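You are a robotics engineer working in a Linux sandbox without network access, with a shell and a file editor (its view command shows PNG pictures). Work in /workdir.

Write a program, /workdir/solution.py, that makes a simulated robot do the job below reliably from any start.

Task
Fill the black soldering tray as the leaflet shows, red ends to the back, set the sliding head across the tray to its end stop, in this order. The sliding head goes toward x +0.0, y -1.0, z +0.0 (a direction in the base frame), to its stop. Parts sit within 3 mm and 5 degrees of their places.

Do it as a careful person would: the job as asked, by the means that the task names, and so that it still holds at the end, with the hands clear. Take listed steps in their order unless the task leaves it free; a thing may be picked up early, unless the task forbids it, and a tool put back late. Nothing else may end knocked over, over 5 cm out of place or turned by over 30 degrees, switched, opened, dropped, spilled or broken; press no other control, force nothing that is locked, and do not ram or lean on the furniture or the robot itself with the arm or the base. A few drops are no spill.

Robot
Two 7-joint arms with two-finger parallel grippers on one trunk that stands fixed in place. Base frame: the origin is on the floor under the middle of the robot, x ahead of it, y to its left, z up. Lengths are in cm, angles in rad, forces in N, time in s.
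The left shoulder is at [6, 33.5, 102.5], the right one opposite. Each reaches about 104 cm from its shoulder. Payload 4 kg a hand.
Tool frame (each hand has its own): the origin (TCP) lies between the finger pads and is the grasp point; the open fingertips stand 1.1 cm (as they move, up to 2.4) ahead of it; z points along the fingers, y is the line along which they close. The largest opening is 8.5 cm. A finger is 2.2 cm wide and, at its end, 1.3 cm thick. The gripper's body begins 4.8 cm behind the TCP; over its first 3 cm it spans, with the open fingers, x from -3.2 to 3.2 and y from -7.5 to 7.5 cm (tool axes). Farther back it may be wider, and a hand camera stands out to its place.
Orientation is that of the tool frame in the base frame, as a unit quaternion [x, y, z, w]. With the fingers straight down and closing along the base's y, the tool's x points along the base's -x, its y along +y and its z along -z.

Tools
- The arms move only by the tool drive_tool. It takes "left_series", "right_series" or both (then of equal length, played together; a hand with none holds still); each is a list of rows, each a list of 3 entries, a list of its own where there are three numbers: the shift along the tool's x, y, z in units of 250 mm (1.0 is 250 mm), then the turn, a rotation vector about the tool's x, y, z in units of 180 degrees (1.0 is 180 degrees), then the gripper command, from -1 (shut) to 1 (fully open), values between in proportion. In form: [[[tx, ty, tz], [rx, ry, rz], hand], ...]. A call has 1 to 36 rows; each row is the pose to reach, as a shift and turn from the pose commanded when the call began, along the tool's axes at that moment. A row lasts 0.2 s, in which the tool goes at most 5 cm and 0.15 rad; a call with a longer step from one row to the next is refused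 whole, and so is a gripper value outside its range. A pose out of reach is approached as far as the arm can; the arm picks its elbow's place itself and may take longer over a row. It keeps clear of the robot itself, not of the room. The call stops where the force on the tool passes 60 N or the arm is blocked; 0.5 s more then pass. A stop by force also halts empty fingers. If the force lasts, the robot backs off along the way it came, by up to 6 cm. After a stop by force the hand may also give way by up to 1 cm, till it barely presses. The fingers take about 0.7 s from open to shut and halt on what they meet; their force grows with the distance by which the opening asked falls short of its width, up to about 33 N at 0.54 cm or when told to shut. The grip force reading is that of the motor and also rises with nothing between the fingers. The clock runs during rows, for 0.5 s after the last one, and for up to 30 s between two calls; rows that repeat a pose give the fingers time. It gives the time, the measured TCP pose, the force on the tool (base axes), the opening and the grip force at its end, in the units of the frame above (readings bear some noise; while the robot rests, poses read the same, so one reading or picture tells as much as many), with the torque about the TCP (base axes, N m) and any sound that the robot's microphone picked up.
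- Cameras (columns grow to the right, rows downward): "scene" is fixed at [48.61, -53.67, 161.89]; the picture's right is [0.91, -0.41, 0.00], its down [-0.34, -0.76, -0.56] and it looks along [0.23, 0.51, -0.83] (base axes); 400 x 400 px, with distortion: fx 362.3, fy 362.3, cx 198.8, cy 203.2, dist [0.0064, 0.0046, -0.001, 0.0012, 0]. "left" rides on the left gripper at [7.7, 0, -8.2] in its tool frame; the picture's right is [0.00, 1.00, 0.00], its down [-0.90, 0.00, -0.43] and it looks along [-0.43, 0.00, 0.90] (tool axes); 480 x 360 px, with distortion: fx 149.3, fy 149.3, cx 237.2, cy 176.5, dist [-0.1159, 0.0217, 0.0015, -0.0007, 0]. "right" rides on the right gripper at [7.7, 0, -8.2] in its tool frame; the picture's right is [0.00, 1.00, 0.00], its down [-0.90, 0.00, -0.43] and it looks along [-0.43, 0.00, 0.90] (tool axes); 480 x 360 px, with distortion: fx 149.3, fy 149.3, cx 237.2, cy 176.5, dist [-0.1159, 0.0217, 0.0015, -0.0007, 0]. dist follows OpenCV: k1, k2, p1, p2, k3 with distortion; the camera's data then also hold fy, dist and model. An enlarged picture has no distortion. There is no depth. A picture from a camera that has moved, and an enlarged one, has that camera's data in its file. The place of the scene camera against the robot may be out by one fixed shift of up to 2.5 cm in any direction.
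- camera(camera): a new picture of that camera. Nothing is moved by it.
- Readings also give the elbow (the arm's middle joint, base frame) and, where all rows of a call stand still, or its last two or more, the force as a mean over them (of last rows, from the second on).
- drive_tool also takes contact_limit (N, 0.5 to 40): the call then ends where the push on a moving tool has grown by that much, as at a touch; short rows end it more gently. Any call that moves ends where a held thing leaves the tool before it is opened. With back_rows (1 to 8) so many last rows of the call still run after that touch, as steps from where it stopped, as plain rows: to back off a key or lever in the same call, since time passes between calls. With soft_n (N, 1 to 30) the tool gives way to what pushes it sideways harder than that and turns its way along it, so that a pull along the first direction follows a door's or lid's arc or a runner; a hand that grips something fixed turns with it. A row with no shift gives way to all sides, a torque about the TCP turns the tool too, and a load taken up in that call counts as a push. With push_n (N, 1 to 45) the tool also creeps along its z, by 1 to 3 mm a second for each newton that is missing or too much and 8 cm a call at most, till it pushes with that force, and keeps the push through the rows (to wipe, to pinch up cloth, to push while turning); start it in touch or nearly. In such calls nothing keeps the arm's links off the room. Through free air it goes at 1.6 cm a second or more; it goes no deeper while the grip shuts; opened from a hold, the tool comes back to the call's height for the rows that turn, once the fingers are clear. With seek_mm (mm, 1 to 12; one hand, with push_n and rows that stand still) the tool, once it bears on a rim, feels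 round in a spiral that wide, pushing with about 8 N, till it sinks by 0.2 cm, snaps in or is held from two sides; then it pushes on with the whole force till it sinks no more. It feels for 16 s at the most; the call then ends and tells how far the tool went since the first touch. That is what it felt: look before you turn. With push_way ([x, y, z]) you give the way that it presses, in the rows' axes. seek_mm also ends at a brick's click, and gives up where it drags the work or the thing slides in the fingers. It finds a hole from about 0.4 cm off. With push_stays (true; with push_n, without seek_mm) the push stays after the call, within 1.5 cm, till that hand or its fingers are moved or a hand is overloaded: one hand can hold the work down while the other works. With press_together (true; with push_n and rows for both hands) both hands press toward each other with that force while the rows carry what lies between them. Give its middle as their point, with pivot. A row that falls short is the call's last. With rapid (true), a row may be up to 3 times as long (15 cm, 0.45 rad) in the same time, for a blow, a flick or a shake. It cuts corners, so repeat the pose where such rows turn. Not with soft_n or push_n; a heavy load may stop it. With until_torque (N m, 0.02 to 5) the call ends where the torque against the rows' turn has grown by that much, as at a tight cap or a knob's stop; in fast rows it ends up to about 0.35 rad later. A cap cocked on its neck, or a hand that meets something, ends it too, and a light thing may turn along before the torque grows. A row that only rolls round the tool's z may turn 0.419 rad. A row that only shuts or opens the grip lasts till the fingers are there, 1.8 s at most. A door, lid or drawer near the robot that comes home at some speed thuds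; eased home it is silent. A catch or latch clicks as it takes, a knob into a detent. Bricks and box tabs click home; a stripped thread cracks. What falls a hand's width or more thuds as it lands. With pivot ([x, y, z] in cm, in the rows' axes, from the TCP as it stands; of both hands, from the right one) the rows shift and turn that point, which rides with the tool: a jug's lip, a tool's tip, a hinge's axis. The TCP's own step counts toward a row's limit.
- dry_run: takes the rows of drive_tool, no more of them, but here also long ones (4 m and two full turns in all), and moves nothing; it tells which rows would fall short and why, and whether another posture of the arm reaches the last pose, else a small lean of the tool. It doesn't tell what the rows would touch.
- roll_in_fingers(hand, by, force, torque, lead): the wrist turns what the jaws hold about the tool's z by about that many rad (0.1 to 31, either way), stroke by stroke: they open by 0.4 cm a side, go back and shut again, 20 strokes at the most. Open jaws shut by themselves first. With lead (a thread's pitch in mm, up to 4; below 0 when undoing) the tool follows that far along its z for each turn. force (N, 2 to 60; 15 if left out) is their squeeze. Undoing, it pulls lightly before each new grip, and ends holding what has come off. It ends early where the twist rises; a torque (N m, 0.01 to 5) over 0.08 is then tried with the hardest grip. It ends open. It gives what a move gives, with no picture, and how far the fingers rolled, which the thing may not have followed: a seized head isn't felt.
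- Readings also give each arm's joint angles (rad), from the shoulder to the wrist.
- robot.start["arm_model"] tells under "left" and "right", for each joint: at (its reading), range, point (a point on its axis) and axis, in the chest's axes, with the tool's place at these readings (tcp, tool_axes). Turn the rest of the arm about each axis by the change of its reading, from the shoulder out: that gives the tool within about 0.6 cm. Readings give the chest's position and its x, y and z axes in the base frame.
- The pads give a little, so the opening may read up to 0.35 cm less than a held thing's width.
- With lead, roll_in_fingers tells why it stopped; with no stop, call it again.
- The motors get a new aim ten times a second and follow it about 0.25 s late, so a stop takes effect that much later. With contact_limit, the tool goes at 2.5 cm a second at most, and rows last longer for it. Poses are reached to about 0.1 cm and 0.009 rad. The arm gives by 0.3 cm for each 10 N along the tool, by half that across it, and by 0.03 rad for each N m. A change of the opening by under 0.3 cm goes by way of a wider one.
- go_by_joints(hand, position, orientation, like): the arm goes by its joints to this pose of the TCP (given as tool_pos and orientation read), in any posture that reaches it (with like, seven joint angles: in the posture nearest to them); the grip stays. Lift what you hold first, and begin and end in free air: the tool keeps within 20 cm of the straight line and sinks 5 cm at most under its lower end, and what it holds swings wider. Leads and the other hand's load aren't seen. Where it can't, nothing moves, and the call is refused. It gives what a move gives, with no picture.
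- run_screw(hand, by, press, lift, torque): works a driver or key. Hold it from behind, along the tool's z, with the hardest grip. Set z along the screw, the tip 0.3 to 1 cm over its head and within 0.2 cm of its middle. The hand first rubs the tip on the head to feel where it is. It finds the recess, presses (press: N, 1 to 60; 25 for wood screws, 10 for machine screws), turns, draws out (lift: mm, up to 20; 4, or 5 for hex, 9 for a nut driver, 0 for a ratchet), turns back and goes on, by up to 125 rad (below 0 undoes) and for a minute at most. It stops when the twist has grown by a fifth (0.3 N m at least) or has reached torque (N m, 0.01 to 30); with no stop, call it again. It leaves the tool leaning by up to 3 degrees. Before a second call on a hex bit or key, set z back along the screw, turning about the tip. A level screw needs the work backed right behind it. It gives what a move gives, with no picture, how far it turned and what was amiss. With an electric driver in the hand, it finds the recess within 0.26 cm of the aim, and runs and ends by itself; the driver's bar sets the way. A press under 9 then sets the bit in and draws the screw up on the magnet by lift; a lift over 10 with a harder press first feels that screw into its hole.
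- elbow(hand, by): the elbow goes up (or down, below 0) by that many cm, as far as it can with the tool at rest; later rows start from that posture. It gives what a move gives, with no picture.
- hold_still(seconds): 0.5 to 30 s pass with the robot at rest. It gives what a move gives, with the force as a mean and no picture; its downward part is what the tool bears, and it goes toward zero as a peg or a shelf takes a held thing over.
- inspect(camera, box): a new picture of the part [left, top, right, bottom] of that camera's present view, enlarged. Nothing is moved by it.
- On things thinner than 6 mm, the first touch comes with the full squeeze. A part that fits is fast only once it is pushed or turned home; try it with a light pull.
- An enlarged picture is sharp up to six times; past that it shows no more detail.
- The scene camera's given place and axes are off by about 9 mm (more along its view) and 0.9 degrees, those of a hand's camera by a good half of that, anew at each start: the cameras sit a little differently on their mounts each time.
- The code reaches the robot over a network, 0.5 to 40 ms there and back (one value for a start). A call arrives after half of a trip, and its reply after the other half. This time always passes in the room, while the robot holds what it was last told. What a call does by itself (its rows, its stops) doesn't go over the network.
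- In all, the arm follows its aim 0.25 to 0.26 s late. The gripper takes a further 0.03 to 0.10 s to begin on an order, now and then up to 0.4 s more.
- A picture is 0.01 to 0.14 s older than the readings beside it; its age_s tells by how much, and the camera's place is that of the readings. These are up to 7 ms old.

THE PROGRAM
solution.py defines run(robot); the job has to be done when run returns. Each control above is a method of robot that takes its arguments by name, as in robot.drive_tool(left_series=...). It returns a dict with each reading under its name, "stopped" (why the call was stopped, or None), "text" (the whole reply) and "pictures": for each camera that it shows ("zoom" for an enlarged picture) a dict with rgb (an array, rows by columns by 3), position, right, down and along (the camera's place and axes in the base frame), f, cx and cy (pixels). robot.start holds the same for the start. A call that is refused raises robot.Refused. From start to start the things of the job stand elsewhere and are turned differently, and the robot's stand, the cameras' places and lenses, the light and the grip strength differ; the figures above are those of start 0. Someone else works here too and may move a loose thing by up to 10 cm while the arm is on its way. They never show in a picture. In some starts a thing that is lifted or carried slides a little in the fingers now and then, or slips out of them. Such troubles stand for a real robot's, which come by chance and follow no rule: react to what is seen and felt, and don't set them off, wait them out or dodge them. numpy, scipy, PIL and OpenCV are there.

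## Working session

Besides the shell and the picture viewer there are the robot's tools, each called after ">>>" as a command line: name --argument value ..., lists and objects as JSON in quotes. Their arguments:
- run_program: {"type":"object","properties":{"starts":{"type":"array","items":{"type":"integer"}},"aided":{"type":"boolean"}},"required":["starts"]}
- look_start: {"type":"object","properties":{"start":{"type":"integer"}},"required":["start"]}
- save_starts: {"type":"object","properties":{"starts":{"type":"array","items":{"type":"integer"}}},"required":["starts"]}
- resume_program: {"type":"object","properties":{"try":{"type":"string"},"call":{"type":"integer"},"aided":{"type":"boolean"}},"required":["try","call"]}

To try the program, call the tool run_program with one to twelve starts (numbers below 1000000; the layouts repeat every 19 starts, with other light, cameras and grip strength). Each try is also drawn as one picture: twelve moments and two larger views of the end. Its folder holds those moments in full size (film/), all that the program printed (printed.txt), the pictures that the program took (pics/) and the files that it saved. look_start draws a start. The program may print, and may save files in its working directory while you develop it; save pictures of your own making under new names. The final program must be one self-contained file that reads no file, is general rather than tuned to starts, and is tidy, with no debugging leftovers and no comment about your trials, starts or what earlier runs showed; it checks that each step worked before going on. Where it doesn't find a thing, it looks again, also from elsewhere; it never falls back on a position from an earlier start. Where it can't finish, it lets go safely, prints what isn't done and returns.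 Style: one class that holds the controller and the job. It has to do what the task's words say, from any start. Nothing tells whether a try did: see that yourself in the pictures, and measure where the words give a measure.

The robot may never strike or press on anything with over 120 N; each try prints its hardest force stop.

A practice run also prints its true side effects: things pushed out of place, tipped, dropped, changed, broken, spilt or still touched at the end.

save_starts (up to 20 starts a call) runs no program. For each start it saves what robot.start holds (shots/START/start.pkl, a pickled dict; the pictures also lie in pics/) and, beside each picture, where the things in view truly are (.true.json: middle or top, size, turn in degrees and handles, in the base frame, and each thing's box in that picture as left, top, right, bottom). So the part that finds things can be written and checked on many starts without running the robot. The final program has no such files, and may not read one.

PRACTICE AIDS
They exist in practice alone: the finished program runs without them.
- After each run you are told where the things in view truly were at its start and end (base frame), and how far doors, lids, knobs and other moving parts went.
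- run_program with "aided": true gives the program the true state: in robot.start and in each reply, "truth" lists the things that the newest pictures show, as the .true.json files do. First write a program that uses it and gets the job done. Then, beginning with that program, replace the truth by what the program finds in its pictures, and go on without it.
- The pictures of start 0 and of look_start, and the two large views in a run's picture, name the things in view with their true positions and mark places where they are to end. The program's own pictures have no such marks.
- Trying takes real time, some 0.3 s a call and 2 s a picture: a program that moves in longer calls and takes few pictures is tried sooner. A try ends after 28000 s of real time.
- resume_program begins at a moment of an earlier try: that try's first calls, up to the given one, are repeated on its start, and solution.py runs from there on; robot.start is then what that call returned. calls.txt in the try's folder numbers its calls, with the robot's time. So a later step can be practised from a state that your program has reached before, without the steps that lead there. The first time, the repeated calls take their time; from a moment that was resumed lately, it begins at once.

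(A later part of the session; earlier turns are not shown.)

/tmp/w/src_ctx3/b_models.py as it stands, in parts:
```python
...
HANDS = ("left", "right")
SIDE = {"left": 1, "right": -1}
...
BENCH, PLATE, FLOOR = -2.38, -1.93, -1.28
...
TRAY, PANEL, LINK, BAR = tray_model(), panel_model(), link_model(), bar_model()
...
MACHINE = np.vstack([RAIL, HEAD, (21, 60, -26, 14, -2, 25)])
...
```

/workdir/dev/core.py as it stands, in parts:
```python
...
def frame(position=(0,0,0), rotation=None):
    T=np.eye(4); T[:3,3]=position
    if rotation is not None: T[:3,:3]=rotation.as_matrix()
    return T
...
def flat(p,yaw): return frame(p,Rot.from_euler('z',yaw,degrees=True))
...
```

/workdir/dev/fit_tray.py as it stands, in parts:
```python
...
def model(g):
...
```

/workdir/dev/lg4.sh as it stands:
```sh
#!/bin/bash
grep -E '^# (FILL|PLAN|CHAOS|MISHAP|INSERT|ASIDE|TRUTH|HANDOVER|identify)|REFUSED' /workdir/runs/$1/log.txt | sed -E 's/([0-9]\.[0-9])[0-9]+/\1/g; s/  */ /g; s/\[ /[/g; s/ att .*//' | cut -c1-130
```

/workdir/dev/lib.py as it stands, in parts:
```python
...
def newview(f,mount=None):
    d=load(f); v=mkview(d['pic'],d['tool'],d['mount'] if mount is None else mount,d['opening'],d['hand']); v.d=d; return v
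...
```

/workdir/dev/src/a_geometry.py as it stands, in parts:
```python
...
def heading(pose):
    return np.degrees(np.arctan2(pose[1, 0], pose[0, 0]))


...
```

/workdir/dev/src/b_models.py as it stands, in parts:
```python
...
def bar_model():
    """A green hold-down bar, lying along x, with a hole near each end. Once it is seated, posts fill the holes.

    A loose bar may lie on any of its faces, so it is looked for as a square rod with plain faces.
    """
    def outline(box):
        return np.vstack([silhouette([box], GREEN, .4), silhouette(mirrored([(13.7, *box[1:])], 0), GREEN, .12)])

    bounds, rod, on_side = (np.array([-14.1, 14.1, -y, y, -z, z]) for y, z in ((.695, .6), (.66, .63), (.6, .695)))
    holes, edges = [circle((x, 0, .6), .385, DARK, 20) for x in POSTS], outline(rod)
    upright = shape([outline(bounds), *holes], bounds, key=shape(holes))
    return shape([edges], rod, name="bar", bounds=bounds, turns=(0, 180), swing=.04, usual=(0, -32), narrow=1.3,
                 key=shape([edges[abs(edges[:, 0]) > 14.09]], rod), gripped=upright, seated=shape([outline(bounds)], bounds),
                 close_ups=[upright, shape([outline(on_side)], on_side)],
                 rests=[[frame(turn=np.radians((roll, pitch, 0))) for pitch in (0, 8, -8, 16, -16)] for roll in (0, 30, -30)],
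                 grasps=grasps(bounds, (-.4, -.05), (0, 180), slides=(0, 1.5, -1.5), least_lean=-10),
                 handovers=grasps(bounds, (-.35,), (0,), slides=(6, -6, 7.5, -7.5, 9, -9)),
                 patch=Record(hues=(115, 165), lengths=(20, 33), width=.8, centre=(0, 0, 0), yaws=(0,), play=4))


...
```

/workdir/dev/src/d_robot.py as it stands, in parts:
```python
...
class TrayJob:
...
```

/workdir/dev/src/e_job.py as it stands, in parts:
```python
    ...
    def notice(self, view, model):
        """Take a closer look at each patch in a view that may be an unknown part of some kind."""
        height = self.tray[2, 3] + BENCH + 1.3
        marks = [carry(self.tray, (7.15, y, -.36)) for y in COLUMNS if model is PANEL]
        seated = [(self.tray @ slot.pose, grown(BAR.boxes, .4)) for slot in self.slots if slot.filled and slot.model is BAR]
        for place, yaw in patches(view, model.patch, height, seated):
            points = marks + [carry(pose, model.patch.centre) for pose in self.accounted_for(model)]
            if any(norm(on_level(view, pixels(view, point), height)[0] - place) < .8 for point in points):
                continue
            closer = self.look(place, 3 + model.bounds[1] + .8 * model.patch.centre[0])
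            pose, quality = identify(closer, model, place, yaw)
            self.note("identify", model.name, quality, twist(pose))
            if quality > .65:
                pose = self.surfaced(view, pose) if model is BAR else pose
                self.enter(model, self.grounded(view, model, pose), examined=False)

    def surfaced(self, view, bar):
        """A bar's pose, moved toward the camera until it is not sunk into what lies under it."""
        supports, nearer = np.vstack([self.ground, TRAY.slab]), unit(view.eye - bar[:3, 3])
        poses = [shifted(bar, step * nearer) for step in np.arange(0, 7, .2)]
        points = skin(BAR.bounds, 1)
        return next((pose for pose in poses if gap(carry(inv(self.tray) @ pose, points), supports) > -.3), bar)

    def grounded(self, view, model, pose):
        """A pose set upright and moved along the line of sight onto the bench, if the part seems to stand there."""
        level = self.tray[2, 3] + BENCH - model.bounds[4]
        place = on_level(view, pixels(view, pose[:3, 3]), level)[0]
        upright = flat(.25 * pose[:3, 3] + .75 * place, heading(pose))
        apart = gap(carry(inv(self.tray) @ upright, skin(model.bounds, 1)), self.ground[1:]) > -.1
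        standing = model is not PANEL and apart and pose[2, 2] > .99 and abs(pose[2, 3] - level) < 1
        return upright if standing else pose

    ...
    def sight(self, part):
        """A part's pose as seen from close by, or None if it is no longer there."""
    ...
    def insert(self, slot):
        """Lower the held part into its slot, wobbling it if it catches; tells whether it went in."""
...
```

```bash
cd /workdir; dev/lg4.sh 042_start6 | head -90
```

```text
# FILL 12 bar call 25 t 74.6
# identify bar 0.9 [73.8 -29.6 74.3 0.0 -0.0 0.0]
# identify bar 0.9 [67.7 -39.1 74.4 -0.0 -0.0 3.0]
# TRUTH [([73.8, -29.8, 74.6], 1.0, 0), ([67.7, -39.2, 74.6], -3.0, 0)]
# PLAN right bar [73.8 -29.6 74.5] cost 3.6 room 0.9
# CHAOS drop bar 21 32
# MISHAP a part slipped out of the fingers
# identify bar 0.9 [59.8 -4.6 75.3 0.2 0.2 1.4 ]
# TRUTH [([60.0, -5.2, 74.9], 84.0, 56), ([67.7, -39.2, 74.6], -3.0, 0)]
# PLAN right bar [67.8 -39.1 74.5] cost 4.0 room 0.9
# CHAOS drop bar 26 27
# MISHAP a part slipped out of the fingers
# identify bar 0.8 [72.7 -2.8 72.6 -0.0 -0.0 1.5 ]
# TRUTH [([60.0, -5.2, 74.9], 84.0, 56), ([72.5, -2.1, 76.8], -90.0, 103)]
# PLAN left bar [72.4 -3.6 76.5] cost 11.2 room 0.5
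# PLAN right bar [59.8 -4.7 75.5] cost 7.0 room 0.4
# PLAN right bar [59.9 -5.6 75.5] cost 14.6 room 0.0
# PLAN right bar [60.2 -5.5 75.5] cost 20.3 room -0.1
# MISHAP a bar could not be gripped
# PLAN right bar [60.2 -5.1 75.5] cost 23.6 room -0.2
# MISHAP a bar could not be gripped
# PLAN right bar [60.3 -4.9 75.3] cost 26.6 room -0.2
# MISHAP a bar could not be gripped
# PLAN right bar [60.2 -5.0 75.4] cost 25.4 room -0.1
# MISHAP a bar could not be gripped
# PLAN right bar [60.3 -5.0 75.3] cost 26.7 room -0.2
# MISHAP a bar could not be gripped
# PLAN right bar [60.3 -4.9 75.3] cost 26.9 room -0.1
# MISHAP a bar could not be gripped
# PLAN right bar [60.3 -4.7 75.3] cost 27.5 room -0.2
# identify bar 0.5 [74.1 -2.6 73.7 0.6 0.5 1.5]
# identify bar 0.9 [59.8 -4.9 75.2 0.2 0.2 1.4 ]
# identify bar 0.6 [73.7 -2.4 74.6 -0.6 -0.1 1.4]
# identify bar 0.6 [72.6 -1.6 76.8 -0.3 -0.2 1.5]
# identify bar 0.6 [74.2 -1.5 74.1 -0.2 -0.6 1.5 ]
# identify bar 0.8 [72.4 -1.9 76.7 0.0 -0.0 1.5]
# TRUTH [([60.0, -5.2, 74.9], 84.0, 56), ([72.5, -2.1, 76.8], -90.0, 103)]
# PLAN right bar [72.4 -1.9 76.7] cost 4.0 room 0.8
# HANDOVER right
# INSERT bar wobble 0.1 left 0.0
# FILL 13 bar call 142 t 386.7
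# PLAN right bar [59.8 -4.9 75.2] cost 7.6 room 0.3
# PLAN right bar [60.1 -4.5 74.8] cost 12.0 room 0.0
# PLAN right bar [60.0 -4.6 74.8] cost 17.1 room 0.0
# PLAN right bar [59.9 -5.1 74.9] cost 22.0 room -0.0
# MISHAP a bar could not be gripped
# PLAN right bar [60.0 -5.1 75.2] cost 24.9 room -0.0
# MISHAP a bar could not be gripped
# PLAN right bar [60.0 -5.0 75.2] cost 27.4 room -0.2
# MISHAP a bar could not be gripped
# PLAN right bar [60.2 -5.0 75.3] cost 30.0 room -0.1
# MISHAP a bar could not be gripped
# PLAN right bar [60.2 -4.9 75.3] cost 31.0 room -0.2
# MISHAP a bar could not be gripped
# PLAN right bar [60.0 -4.9 75.2] cost 30.2 room -0.2
# MISHAP a bar could not be gripped
# PLAN right bar [60.2 -4.9 75.4] cost 31.5 room -0.2
# MISHAP a bar could not be gripped
# PLAN right bar [60.2 -5.1 75.4] cost 32.7 room -0.1
# MISHAP a bar could not be gripped
# PLAN left bar [60.1 -5.2 75.3] cost 32.5 room -0.2
# identify bar 0.9 [60.0 -4.8 75.4 0.1 0.2 1.4]
# TRUTH [([60.0, -5.2, 74.9], 84.0, 56), ([73.7, -2.1, 76.8], 90.0, 0)]
# PLAN right bar [60.0 -4.8 75.6] cost 7.0 room 0.2
# identify bar 0.9 [59.8 -4.5 77.1 0.1 0.1 1.4]
# TRUTH [([60.0, -5.2, 74.9], 84.0, 56), ([73.7, -2.1, 76.8], 90.0, 0)]
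# PLAN right bar [59.8 -4.5 77.1] cost 1.9 room 0.9
# PLAN right bar [60.4 -3.9 77.1 ] cost 3.1 room 0.8
# PLAN right bar [60.0 -5.4 75.4] cost 6.6 room 0.3
# PLAN right bar [60.1 -4.8 75.7] cost 4.6 room 0.6
```

```bash
cd /workdir; grep -n "FILL 13" runs/042_start6/log.txt; sed -n '/FILL 13/,$p' runs/042_start6/log.txt | sed -E 's/ q=\[[^]]*\]//; s/  */ /g' | cut -c1-200 | head -70
```

```text
264:# FILL 13 bar call 142 t 386.7
# FILL 13 bar call 142 t 386.7
# PLAN right bar [59.887 -4.945 75.277] cost 7.625 room 0.3 att [-1. 19. 83.] 1.39 2.6 [ 1.259 -1.49 3.72 ]
 [143] t=395.1 drive l n=24 p=[46.24, 34.94, 105.2] F=[0.0, -0.4, 0.5] w=1.86 g=0.1 
 [144] t=396.1 drive r n=1 p=[45.92, -34.98, 104.98] F=[-0.7, 0.8, 0.8] w=2.65 g=0.0 
 [145] t=401.3 drive r n=23 p=[61.79, -6.31, 81.0] F=[0.0, -0.1, -0.3] w=2.65 g=0.1 
 [146] look 44 sight right [60.5 1. 74.9] r=14.8
 truth n bar [60.0, -5.2, 74.9] 84.0 56
# sight 0.336 [-0.623 -0.21 0.17 -0.015 -0.036 0.027]
# sight 0.82 [ 0.431 -0.291 -0.323 -0.015 0.07 0.023]
# room now -0.007 stretch 71.981
# PLAN right bar [60.104 -4.559 74.854] cost 12.035 room 0.069 att [-0. 18. 85.] 1.39 2.6 [1.283 0.019 3.999]
 [147] t=408.4 drive r n=2 p=[61.89, -4.27, 80.75] F=[-0.7, 1.0, 0.5] w=2.65 g=0.1 
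 [148] look 45 sight right [60.5 1.4 74.2] r=14.8
 truth panel [54.8, 3.8, 75.5] 178.0 0
# sight 0.404 [-0.762 0.128 -0.016 0.117 -0.124 0.007]
# sight 0.902 [-0.1 0.038 -0.015 0.104 0.001 -0.006]
# room now -0.166 stretch 73.264
# PLAN right bar [60.057 -4.656 74.863] cost 17.16 room 0.057 att [11. 22. 82.] 1.39 2.6 [ 1.586 -0.747 3.817]
 [149] t=415.2 drive r n=4 p=[62.56, -6.83, 81.04] F=[0.3, -0.3, 0.0] w=2.65 g=0.1 
 [150] look 46 sight right [60.4 1.1 74.2] r=14.8
 truth n bar [60.0, -5.2, 74.9] 84.0 56
# sight 0.357 [-0.352 0.118 -0.162 0.108 -0.07 0.021]
# sight 0.838 [-0.467 0.033 -0.007 0.088 -0.062 0.019]
# room now -0.095 stretch 71.312
# PLAN right bar [59.993 -5.115 74.926] cost 22.062 room -0.081 att [20. 26. 80.] 1.39 2.6 [2.028 0.047 3.678]
 [151] t=419.6 drive r n=4 p=[63.12, -7.03, 80.68] F=[-0.4, -1.2, 0.4] w=2.65 g=0.0 
 [152] look 47 sight right [60.4 0.5 74.6] r=14.8
 truth n bar [60.0, -5.2, 74.9] 84.0 56
# sight 0.367 [ 0.476 0.114 -0.164 -0.04 -0.016 0.009]
# sight 1.0 [-0.073 0.085 0.293 0.029 -0.03 0.01 ]
# room now -0.048 stretch 70.515
 [153] t=423.8 drive r n=18 p=[61.36, -7.05, 78.09] F=[-1.4, -0.6, 1.6] w=2.65 g=0.0 {'contact_limit': 7, 'soft_n': 3} stopped in row 18 (right hand): the force on the tool changed by as much as was a
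 [154] t=425.1 drive r n=5 p=[61.4, -7.06, 78.09] F=[-3.1, -0.5, 1.3] w=2.65 g=0.0 {'contact_limit': 7, 'soft_n': 3} stopped in row 4 (right hand): the force on the tool changed by as much as was aske
# approach left 0.92
 [155] t=427.0 drive r n=7 p=[63.07, -7.08, 80.98] F=[0.7, 0.6, 0.5] w=2.65 g=0.0 {'contact_limit': 12, 'soft_n': 5} 
# MISHAP a bar could not be gripped
 [156] t=429.2 drive r n=8 p=[63.14, -7.02, 84.68] F=[0.2, -0.6, 0.3] w=2.65 g=0.0 {'contact_limit': 12, 'soft_n': 30} 
# PLAN right bar [60.054 -5.176 75.226] cost 24.968 room -0.048 att [22. 27. 79.] 1.39 2.6 [ 1.875 -1.516 3.439]
 [157] t=432.8 drive r n=3 p=[63.02, -8.86, 80.76] F=[0.8, 0.3, -0.5] w=2.65 g=0.0 
 [158] look 48 sight right [60.5 0.4 75.1] r=14.8
 truth n bar [60.0, -5.2, 74.9] 84.0 56
# sight 0.299 [ 0.53 0.051 -0.071 -0.046 0.03 -0.003]
# sight 0.886 [ 0.158 0.042 0.043 0.05 0.013 -0.001]
# room now -0.087 stretch 71.999
 [159] t=435.1 drive r n=18 p=[62.32, -7.76, 79.33] F=[-2.1, 0.5, 1.8] w=2.58 g=0.2 {'contact_limit': 7, 'soft_n': 3} stopped in row 9 (right hand): the force on the tool changed by as much as was ask
 [160] t=436.1 drive r n=13 p=[62.29, -7.78, 79.34] F=[-0.7, 0.5, 0.9] w=2.58 g=0.0 {'contact_limit': 7, 'soft_n': 3} stopped in row 3 (right hand): the force on the tool changed by as much as was ask
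# approach left 2.515
 [161] t=437.4 drive r n=4 p=[62.88, -8.5, 80.62] F=[-0.3, 0.2, 0.4] w=2.65 g=0.0 {'contact_limit': 12, 'soft_n': 5} 
# MISHAP a bar could not be gripped
 [162] t=439.5 drive r n=8 p=[62.85, -8.46, 84.47] F=[0.5, 0.6, 0.1] w=2.65 g=0.0 {'contact_limit': 12, 'soft_n': 30} 
# PLAN right bar [60.053 -5.017 75.281] cost 27.457 room -0.23 att [32. 27. 76.] 1.39 2.6 [ 2.305 -0.054 3.511]
 [163] t=443.5 drive r n=4 p=[63.75, -4.38, 80.8] F=[-0.3, -0.5, -0.3] w=2.65 g=0.0 
 [164] look 49 sight right [60.5 0.2 75.1] r=14.8
 truth n bar [60.0, -5.2, 74.9] 84.0 56
# sight 0.358 [ 1.059 -0.096 -0.655 -0.03 0.079 -0.001]
# sight 0.86 [-0.036 -0.117 0.214 -0.003 0.027 0.001]
# room now -0.234 stretch 70.704
 [165] t=446.0 drive r n=18 p=[62.85, -4.44, 79.35] F=[-1.2, 0.1, 2.5] w=2.59 g=0.0 {'contact_limit': 7, 'soft_n': 3} stopped in row 9 (right hand): the force on the tool changed by as much as was ask
 [166] t=447.3 drive r n=13 p=[62.9, -4.45, 79.32] F=[-1.4, -0.5, 2.1] w=2.59 g=0.1 {'contact_limit': 7, 'soft_n': 3} stopped in row 4 (right hand): the force on the tool changed by as much as was ask
# approach left 2.465
 [167] t=448.6 drive r n=4 p=[63.88, -4.36, 80.84] F=[-0.6, -1.3, -0.5] w=2.65 g=0.0 {'contact_limit': 12, 'soft_n': 5} 
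# MISHAP a bar could not be gripped
 [168] t=450.7 drive r n=8 p=[63.9, -4.48, 84.66] F=[-0.4, -0.7, 1.1] w=2.65 g=0.1 {'contact_limit': 12, 'soft_n': 30} 
# PLAN right bar [60.265 -5.065 75.397] cost 30.059 room -0.157 att [46. 22. 72.] 1.39 2.6 [ 1.441 -2.916 2.657]
 [169] t=455.0 drive r n=5 p=[63.05, -9.82, 80.32] F=[0.1, 0.3, 0.1] w=2.65 g=0.0 
 [170] look 50 sight right [60.5 -0.8 75.1] r=14.8
 truth n bar [60.0, -5.2, 74.9] 84.0 56
# sight 0.368 [ 0.427 -0.003 -0.034 0.105 0.008 -0.001]
# sight 0.875 [ 0.098 0.002 -0.081 -0.003 -0.007 0. ]
# room now -0.151 stretch 66.322
```

```bash
cd /workdir; for r in runs/033_*; do echo $r $(grep -c "slipped" $r/log.txt) $(awk '/^# FILL/{m=$4} /slipped/{printf m" "}' $r/log.txt) "| wide:" $(awk '/^# FILL/{m=$4} /wide hold/{printf m" "}' $r/log.txt); done; cat /tmp/w/v1.py; cat dev/lib.py
```

```text
runs/033_start100 2 link link | wide: link
runs/033_start101 0 | wide: link link link
runs/033_start102 0 | wide: link link link link link link
runs/033_start103 0 | wide: link link
runs/033_start104 1 panel | wide: link link
runs/033_start105 0 | wide: link
runs/033_start106 0 | wide: link link
runs/033_start107 2 panel link | wide: link link link link
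runs/033_start108 0 | wide:
runs/033_start109 0 | wide: link link
runs/033_start110 1 link | wide: panel link link
runs/033_start111 1 link | wide: link link link
exec(open('/workdir/dev/lib.py').read())
ims=[]
for a in sys.argv[1:]:
    run,ks=a.split(':')
    for k in ks.split(','):
        d=load(f'/workdir/runs/{run}/v{int(k):03d}.pkl'); im=d['pic']['rgb'].copy()
        s=480/im.shape[1]; im=cv2.resize(im,None,fx=s,fy=s,interpolation=cv2.INTER_AREA)
        cv2.putText(im,f'{run} {k} {d["who"]}',(4,14),0,.45,(255,255,0)); ims.append(im)
show('/tmp/w/a.png',tile(ims,3))
import glob,pickle,sys,os,time
exec(''.join(open(_f).read() for _f in sorted(glob.glob('/workdir/dev/src/[a-y]_*.py'))))
np.set_printoptions(suppress=True,precision=3,linewidth=170)
def load(f): return pickle.load(open(f,'rb'))
def show(f,im): cv2.imwrite(f,np.ascontiguousarray(im[:,:,::-1]) if im.ndim==3 else im)
def mkview(pic,tool,mount,opening,hand=None):
    T=tool@mount
    return Record(rgb=pic['rgb'],hsv=cv2.cvtColor(cv2.GaussianBlur(pic['rgb'],(0,0),.7),cv2.COLOR_RGB2HSV),image=np.log(cv2.GaussianBlur(pic['rgb'].astype(np.float32),(0,0),.7)+20),focus=pic['f'],centre=np.array([pic['cx'],pic['cy']]),world=inv(T),eye=T[:3,3],tool=tool,screens=[(tool,gripper_boxes(opening))],opening=opening,hand=hand)
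def oldview(f,mount=None):
    d=load(f); h=d['hand']; r=d['read']
    tool=frame(r[h+'_tool_pos'],Rotation.from_quat(r[h+'_orientation']).as_rotvec())
    return mkview(d['pic'],tool,MOUNT if mount is None else mount,r[h+'_gripper_width'],h)
def overlay(v,P,s=2,col=(255,0,255),im=None,r=20):
    if im is None: im=cv2.resize(v.rgb,None,fx=s,fy=s,interpolation=cv2.INTER_CUBIC)
    for u,w in (pixels(v,P)+.5)*s-.5:
        if abs(u)<5000 and abs(w)<5000: cv2.circle(im,(int(u*16),int(w*16)),r,col,-1,16,4)
    return im
def draw(v,model,T,s=2,col=(255,0,255),im=None,screens=()):
    e,n=shown_edges(v,model,T,screens); return overlay(v,carry(T,e[:,:3]),s,col,im)
def wire(v,T,boxes,s=2,col=(255,0,255),im=None):
    if im is None: im=cv2.resize(v.rgb,None,fx=s,fy=s,interpolation=cv2.INTER_CUBIC)
    for b in boxes:
        C=np.array(list(product(b[0:2],b[2:4],b[4:6]))); uv=(pixels(v,carry(T,C))+.5)*s-.5
        for i in range(8):
            for k in (1,2,4):
                if not i&k and abs(uv[[i,i|k]]).max()<5000: cv2.line(im,tuple((uv[i]*16).astype(int)),tuple((uv[i|k]*16).astype(int)),col,1,16,4)
    return im
def tile(ims,cols):
    h=max(i.shape[0] for i in ims); w=max(i.shape[1] for i in ims)
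    out=np.zeros((h*((len(ims)+cols-1)//cols),w*cols,3),np.uint8)
    for k,i in enumerate(ims): out[k//cols*h:k//cols*h+i.shape[0],k%cols*w:k%cols*w+i.shape[1]]=i
    return out
def yaw(T): return np.degrees(np.arctan2(T[1,0],T[0,0]))
def ortho(v,T,x0,x1,y0,y1,res=0.02,step=1):
    X,Y=np.meshgrid(np.arange(x1,x0,-res),np.arange(y1,y0,-res),indexing='ij')
    uv=pixels(v,carry(T,np.stack([X,Y,0*X],-1))).astype(np.float32)
    im=cv2.remap(v.rgb,uv[...,0],uv[...,1],cv2.INTER_CUBIC)
    xs=np.arange(np.floor(x1/step)*step,x0,-step); ys=np.arange(np.floor(y1/step)*step,y0,-step)
    for x in xs:
        r=int(round((x1-x)/res)); cv2.putText(im,f'{x:g}',(2,r+4),0,0.35,(255,0,255))
        for y in ys: cv2.circle(im,(int(round((y1-y)/res)),r),1,(255,0,255),-1)
    for y in ys: cv2.putText(im,f'{y:g}',(int(round((y1-y)/res))-6,12),0,0.35,(255,0,255))
    return im
def newview(f,mount=None):
    d=load(f); v=mkview(d['pic'],d['tool'],d['mount'] if mount is None else mount,d['opening'],d['hand']); v.d=d; return v
def status(v,model,P,s,screens=()):
    im=cv2.resize(v.rgb,None,fx=s,fy=s,interpolation=cv2.INTER_CUBIC)
    e,n=shown_edges(v,model,P,screens); overlay(v,carry(P,e[:,:3]),s,(255,0,255),im)
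    f=find_edges(v,model,P,.06,screens)
    miss=((pixels(v,carry(P,f.points))-f.spots)*f.normals).sum(1)/f.slack
    for (u,w),m in zip((f.spots+.5)*s-.5,miss): cv2.circle(im,(int(u*16),int(w*16)),20,(0,255,0) if abs(m)<1 else (0,255,255),-1,16,4)
    return im
```

```bash
cd /workdir; python3 /tmp/w/v1.py 042_start6:44,46,50 042_start1:20,22,24
```

```text
(no output)
```

View /tmp/w/a.png

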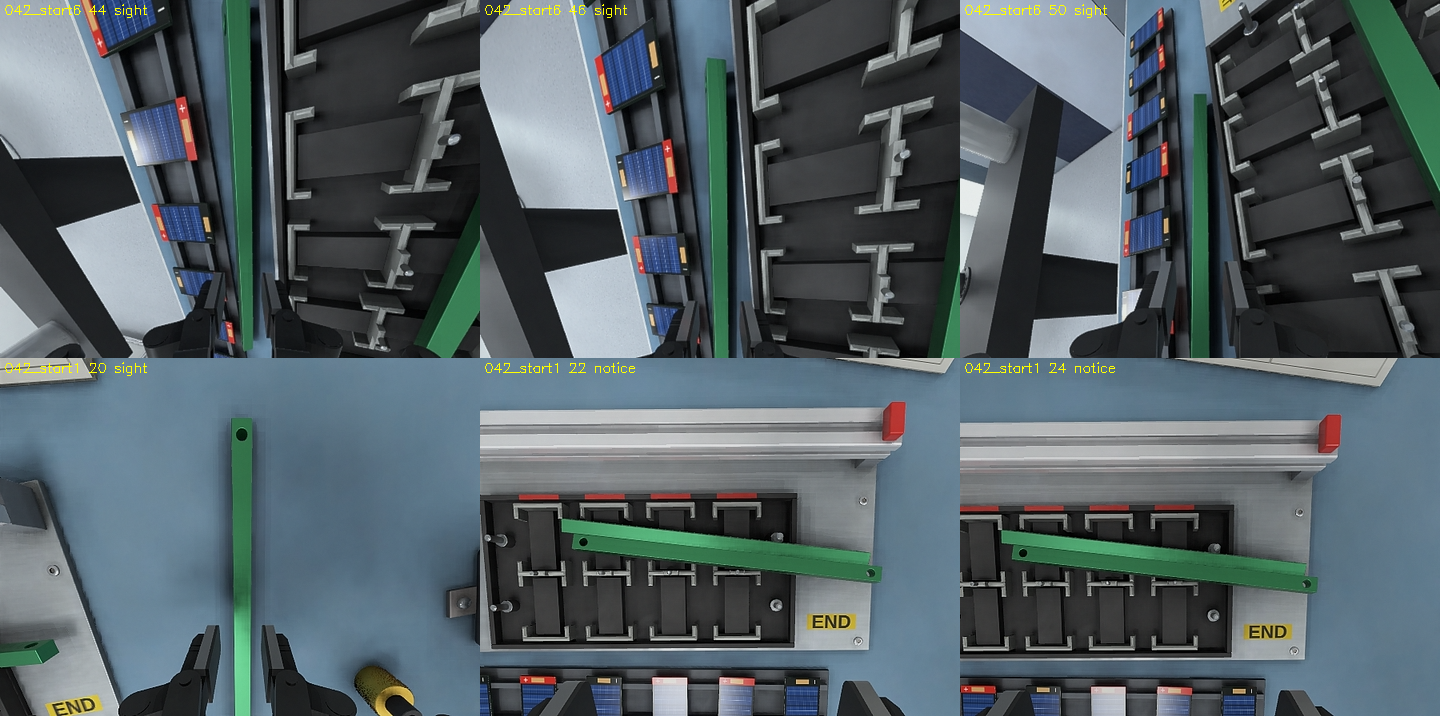

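```bash
cd /workdir; sed -n '/MISHAP/,$p' runs/042_start1/log.txt | sed -E 's/ q=\[[^]]*\]//; s/  */ /g' | cut -c1-170 | head -36; echo; sed -n '/identify bar 0.8.. \[72.7/,$p' runs/042_start6/log.txt | sed -E 's/ q=\[[^]]*\]//; s/  */ /g' | cut -c1-170 | head -16
```

```text
# MISHAP a part slipped out of the fingers
 [40] t=108.9 drive r n=24 p=[65.15, -10.03, 97.32] F=[-0.7, 0.4, -0.9] w=8.52 g=0.0 
 [41] look 16 survey right [ 70.5 -10.1 74. ] r=21.4
 [42] look 17 notice right [73.4 -9.3 75.3] r=17.1
# identify bar 0.911 [73.379 -9.451 76.025 -0.101 0.007 1.463]
# TRUTH [([73.1, -9.4, 76.8], 84.0, 81), ([70.7, -37.6, 74.6], -11.0, 0)]
# PLAN right bar [73.214 -9.491 77.414] cost 3.48 room 0.9 att [16. -5. 85.] 1.39 2.6 [-0.238 0.308 4.182]
 [43] t=114.9 drive r n=1 p=[65.15, -10.03, 97.29] F=[-0.8, 0.2, -0.2] w=2.53 g=0.0 
 [44] t=119.9 drive r n=22 p=[72.65, -9.39, 84.09] F=[0.4, -0.2, -0.8] w=2.53 g=0.0 
 [45] look 18 sight right [73.8 -3.9 77. ] r=14.8
 truth n bar [73.1, -9.4, 76.8] 84.0 81
# sight 0.367 [ 1.588 0.118 -1.715 -0.01 0.002 0.006]
# sight 0.895 [ 0.645 0.088 -0.46 -0.004 -0.005 0.005]
# room now 0.445 stretch 66.44
# PLAN left bar [73.223 -8.876 76.907] cost 5.835 room 0.789 att [-34. -0. -97.] 1.39 2.6 [-0.258 0.29 4.182]
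 [46] t=128.3 drive r n=21 p=[45.79, -34.96, 105.14] F=[0.9, -0.4, -0.7] w=2.53 g=0.0 
 [47] t=129.6 drive l n=1 p=[46.23, 35.07, 105.0] F=[0.2, -0.6, 0.2] w=2.57 g=0.2 
 [48] t=135.8 drive l n=27 p=[72.74, -7.92, 83.48] F=[0.0, 0.3, -0.8] w=2.57 g=0.0 
 [49] look 19 sight left [ 72.7 -14. 77.2] r=14.8
 truth n bar [73.1, -9.4, 76.8] 84.0 81
# sight 0.228 [ 0.045 -0.122 -0.136 -0.003 -0.006 0.001]
# sight 0.736 [ 0.204 -0.036 -0.082 -0.003 -0.001 0.002]
# resight 0.935 [-1.862 0.035 -2.81 0.1 -0.004 0.002]
# room now -0.096 stretch 74.885
# PLAN right bar [ 70.617 -37.469 74.72 ] cost 4.558 room 0.9 att [ -3. -15. -11.] 1.39 2.6 [0. 0. 4.2]
 [50] t=145.4 drive l n=27 p=[45.81, 34.83, 105.0] F=[0.5, -0.4, 1.0] w=2.57 g=0.1 
 [51] t=148.6 drive r n=13 p=[70.24, -37.48, 81.04] F=[-0.1, -0.7, -0.3] w=2.53 g=0.1 
 [52] look 20 sight right [ 76.3 -38.6 74.7] r=14.8
 truth n bar [70.7, -37.6, 74.6] -11.0 0
# sight 1.0 [-0.349 0.059 -0.379 0. 0.009 -0.003]
# room now 3.0 stretch 56.96
 [53] t=153.2 drive r n=19 p=[70.53, -37.69, 76.66] F=[0.2, -0.7, 0.2] w=2.53 g=0.0 {'contact_limit': 4, 'soft_n': 30} 
# approach left -0.014
 [54] t=154.1 drive r n=1 p=[70.54, -37.66, 76.68] F=[-0.8, -0.1, 2.3] w=1.39 g=31.2 
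 [55] t=156.4 drive r n=9 p=[70.59, -37.67, 80.88] F=[0.5, 0.3, -1.7] w=1.39 g=30.9 {'contact_limit': 12, 'soft_n': 30} 
# CHAOS drop bar 29 34

# identify bar 0.843 [72.778 -2.806 72.609 -0.058 -0.047 1.57 ]
# TRUTH [([60.0, -5.2, 74.9], 84.0, 56), ([72.5, -2.1, 76.8], -90.0, 103)]
# PLAN left bar [72.438 -3.607 76.513] cost 11.254 room 0.543 att [-20. -4. -91.] 1.39 2.6 [-0.281 0.03 4.19 ]
 [56] t=162.2 drive r n=12 p=[45.88, -34.92, 105.0] F=[0.1, -0.4, 0.2] w=8.49 g=0.0 
 [57] t=163.3 drive l n=1 p=[45.92, 34.9, 104.89] F=[-0.3, 0.3, 0.4] w=2.55 g=0.1 
 [58] t=168.6 drive l n=23 p=[72.06, -2.02, 83.26] F=[-0.7, 0.5, 0.5] w=2.55 g=0.0 
 [59] look 21 sight left [72.4 -9.2 76.6] r=14.8
 truth n bar [72.5, -2.1, 76.8] -90.0 103
# sight 0.185 [ 0.892 -0.025 -0.035 0. -0.003 0.002]
# sight 0.748 [ 0.8 0.077 -0.191 -0. -0.006 0.002]
# resight 0.917 [ 0.003 0.077 -2.451 -0.07 -0.02 0.001]
# room now -0.186 stretch 67.145
# PLAN right bar [59.864 -4.743 75.559] cost 7.082 room 0.401 att [13. 16. 81.] 1.39 2.6 [ 1.013 -2.262 3.391]
 [60] t=182.8 drive l n=23 p=[46.11, 34.89, 104.94] F=[0.8, -0.2, -0.1] w=2.55 g=0.1 
 [61] t=184.1 drive r n=1 p=[45.9, -34.9, 104.99] F=[-0.1, -0.7, 0.6] w=2.62 g=0.0 
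 [62] t=189.3 drive r n=23 p=[61.65, -7.19, 81.07] F=[-0.3, -0.8, -0.2] w=2.62 g=0.1 
```

```bash
cd /workdir/dev; cat > /tmp/w/e1.py <<'E'
import sys
sys.path.insert(0,'/tmp/w'); from ed import *
sub('e_job.py','''                pose = self.surfaced(view, pose) if model is BAR else pose
''','')
sub('e_job.py','''        """A bar's pose, moved toward the camera until it is not sunk into what lies under it."""
''','''        """A bar's pose without its roll, moved toward the camera until it is not sunk into what lies under it."""
        bar = flat(bar[:3, 3], heading(bar)) @ frame(turn=(0, -np.arcsin(bar[2, 0]), 0))
''')
sub('e_job.py','''        level = self.tray[2, 3] + BENCH - model.bounds[4]
        place = on_level''','''        pose = self.surfaced(view, pose) if model is BAR else pose
        level = self.tray[2, 3] + BENCH - model.bounds[4]
        place = on_level''')
sub('b_models.py','slides=(0, 1.5, -1.5), least_lean=-10),','slides=(0, 1.5, -1.5, 5, -5), least_lean=-10),')
E
python3 /tmp/w/e1.py; cat > /tmp/w/t1.py <<'E'
exec(open('/workdir/dev/lib.py').read())
def job():
    st={f'{h}_tool_pos':[46,35*SIDE[h],105] for h in HANDS}|{f'{h}_orientation':[1,0,0,0] for h in HANDS}|{f'{h}_gripper_width':1.4 for h in HANDS}|{'pictures':{h:None for h in HANDS}}
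    j=TrayJob(Record(start=st)); j.tray=flat((70.5,-2,76.38)); j.note=lambda *a:print('   ',*a)
    return j
for run,ks,pos,yw in (('042_start6',(44,45,46,47,48,49,50),(60,-4.9,75.2),84),('042_start6',(21,),(72.4,-3.6,76.5),-90),('042_start1',(18,19),(73.2,-9,77),84)):
  for k in ks:
    j=job(); v=newview(f'/workdir/runs/{run}/v{k:03d}.pkl'); j.tray=v.d['tray']; v.screens.append((j.tray,MACHINE)); j.look=lambda *a:v; j.hand=v.hand; j.tool[v.hand]=v.tool
    part=Record(model=BAR,pose=flat(pos,yw),examined=False)
    p=j.sight(part); print(run,k,None if p is None else (p[:3,3],heading(p).round(),p[2,0].round(2)))
E
python3 /tmp/w/t1.py
```

```text
    sight 0.3004484304932735 [-0.011  0.296 -0.949  0.059  0.052  0.021]
    sight 0.7485029940119761 [ 0.043  0.117 -0.561  0.04   0.019  0.014]
    resight 0.8719512195121951 [-0.697  0.045 -0.223  0.467 -0.026  0.005]
042_start6 44 (array([59.742, -5.767, 74.635]), np.float64(84.0), np.float64(0.0))
    sight 0.33236994219653176 [ 0.034  0.301 -1.175  0.041  0.016  0.007]
    sight 0.7655172413793103 [-0.298  0.072 -0.531  0.025  0.004  0.005]
    resight 0.9041095890410958 [-0.251  0.158 -0.623  0.535  0.004  0.003]
042_start6 45 (array([59.8  , -5.159, 74.535]), np.float64(84.0), np.float64(0.0))
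    sight 0.2852941176470588 [ 0.812  0.875 -2.195  0.088  0.024  0.01 ]
    sight 0.6758620689655173 [ 0.279  0.533 -1.448  0.078  0.017  0.007]
    resight 0.8541666666666666 [-0.024  0.624 -1.733  0.279 -0.042 -0.008]
042_start6 46 (array([59.924, -4.584, 74.61 ]), np.float64(83.0), np.float64(0.0))
    sight 0.196875 [-0.37   0.201  0.019  0.    -0.002  0.006]
    sight 0.41007194244604317 [-0.349  0.224 -0.132  0.007 -0.005  0.005]
    resight 0.9266666666666666 [ 0.885  0.898 -1.763  0.422  0.003  0.007]
042_start6 47 (array([59.791, -3.837, 74.466]), np.float64(84.0), np.float64(0.0))
    sight 0.07428571428571429 [ 1.384  1.342 -2.211  0.057 -0.02  -0.002]
    sight 0.3724137931034483 [-0.342 -0.137 -0.276  0.004  0.01   0.007]
    resight 0.8590604026845637 [ 1.473  1.021 -1.818  0.452  0.027  0.012]
042_start6 48 (array([59.821, -3.42 , 74.537]), np.float64(85.0), np.float64(0.0))
    sight 0.1987179487179487 [-0.49   0.144  0.035  0.    -0.003  0.004]
    sight 0.4228187919463087 [ 0.768  1.158 -1.861  0.068 -0.005  0.002]
    resight 0.8639455782312925 [ 1.275  1.078 -1.888  0.466  0.059  0.023]
042_start6 49 (array([59.942, -3.408, 74.633]), np.float64(86.0), np.float64(0.0))
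    sight 0.20915032679738563 [-0.649  0.166  0.032 -0.    -0.002  0.004]
    sight 0.45185185185185184 [-0.725  0.137  0.015  0.001 -0.001  0.004]
    resight 0.8783783783783784 [ 1.98   1.069 -1.855  0.501  0.025  0.012]
042_start6 50 (array([59.884, -3.365, 74.544]), np.float64(85.0), np.float64(0.0))
    sight 0.19155844155844157 [-0.85   0.052 -0.013  0.003  0.001  0.002]
    sight 0.7954545454545454 [-1.015 -0.051 -0.237  0.018  0.006  0.002]
042_start6 21 (array([72.337, -2.627, 76.458]), np.float64(-90.0), np.float64(-0.01))
    sight 0.3764705882352941 [ 0.067 -0.03  -0.633  0.047  0.01   0.003]
    sight 0.9398496240601504 [-0.111  0.026 -0.436 -0.002  0.008  0.003]
042_start1 18 (array([73.162, -9.108, 76.564]), np.float64(84.0), np.float64(-0.01))
    sight 0.29375 [-0.552 -0.116 -0.231 -0.018 -0.01   0.004]
    sight 0.7063492063492064 [-0.212 -0.003 -0.125 -0.002  0.005  0.005]
    resight 0.9473684210526315 [-1.869 -0.165 -2.711  0.027  0.058  0.003]
042_start1 19 (array([ 73.031, -10.617,  77.275]), np.float64(84.0), np.float64(-0.06))
```

```bash
cd /workdir/dev; cp -r src /tmp/w/src_042; cp -r src /workdir/dev/src_042_backup; awk 'length>120 && !/self.note/{print FILENAME":"FNR": "length}' src/* | wc -l; awk 'length>120 && !/self.note/{print FILENAME":"FNR": "$0}' src/*; python3 -m pyflakes --version; python3 -m pycodestyle --version; python3 --version
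```

```text
20
src/b_models.py:83:                 cost = .8 / bite + abs(lean - best_lean) / 20 + abs(roll) / 4 + abs((yaw + 45) % 90 - 45) / 10 + 3 * abs(slide)
src/b_models.py:105:         x, y, _ = carry(turn, (-.6, side * (FULL_OPENING / 2 - 1 - .3 * is_tumbled(link)), fingertip(FULL_OPENING) - .3))
src/b_models.py:139:             grasp.tool, grasp.up, grasp.cost = level @ shifted(grasp.tool, middle), level[:3, 2], 4 * half[1] + 3 + grasp.cost
src/b_models.py:184:     return np.array([[*(a + (b - a) * (k + .5) / count), *unit(b - a), *normal, *colour, outline] for k in range(count)])
src/b_models.py:209:             samples += [np.r_[point, tangent, normal, colour, 1], np.r_[point, -tangent, np.cross(tangent, normal), colour, 1]]
src/b_models.py:273:     return shape([band, cell, *tabs], bounds, name="panel", bounds=bounds, turns=(0,), swing=.08, key=shape([band], least_facing=.6),
src/b_models.py:274:                  patch=Record(hues=(-15, 13), lengths=(2.4, 4.6), width=.3, centre=(2.5, 0, .15), yaws=(90, -90), play=0),
src/b_models.py:293:                  patch=Record(hues=(12, 37), lengths=(1.1, 3.4), width=.85, centre=(0, 0, 0), yaws=range(0, 180, 10), play=0),
src/b_models.py:309:                  key=shape([edges[abs(edges[:, 0]) > 14.09]], rod), gripped=upright, seated=shape([outline(bounds)], bounds),
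src/b_models.py:311:                  rests=[[frame(turn=np.radians((roll, pitch, 0))) for pitch in (0, 8, -8, 16, -16)] for roll in (0, 30, -30)],
src/b_models.py:329: GROUND = np.array([(-90, 90, -90, 90, -9, BENCH), (-7.8, 13.5, -23.2, 28.3, -9, PLATE), (-7.4, 7.4, -15, 15, -9, FLOOR)])
src/c_vision.py:41:     along = unit(pixels(view, carry(pose, edges[:, :3] + .01 * edges[:, 3:6])) - pixels(view, carry(pose, edges[:, :3])))
src/d_robot.py:131:                    and self.room(pose, CLUTTER) > min(1, *(room - .2 + .08 * distance(pose, end) for end, room in tight))
src/d_robot.py:139:         shifts += [(front - x, aside - y, max(0, 4.5 - z)) for front in (-9.5, -13) for aside in (y, 14, 34 * side, 42 * side)]
src/d_robot.py:155:                 return [pose for a, b in zip(way, way[1:]) for pose in between(self.hand, places[a], places[b])] + [goal]
src/e_job.py:29:         seated = [(self.tray @ slot.pose, grown(BAR.boxes, .4)) for slot in self.slots if slot.filled and slot.model is BAR]
src/e_job.py:103:         self.ground = np.vstack([GROUND, *(RACK + np.repeat((x, y, -.85), 2) for x, y, z in places if x < -10 and z > -1.4)])
src/e_job.py:143:         rooms = [min(.9, *(self.leeway(shifted(tool, way * share), grasp.opening, part) for share in (.15, .3, .5, .75, 1)))
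src/e_job.py:212:         """Close the fingers most of the way, at an even height over the bench, so that one of them pushes a link along."""
src/e_job.py:551:             print(f"Not done: {mishap}. Parts not in place: {', '.join(missing) or 'none'}. The head is not at its stop.")
Python 3.13.15
python3.13: No module named pyflakes
python3.13: No module named pycodestyle
```

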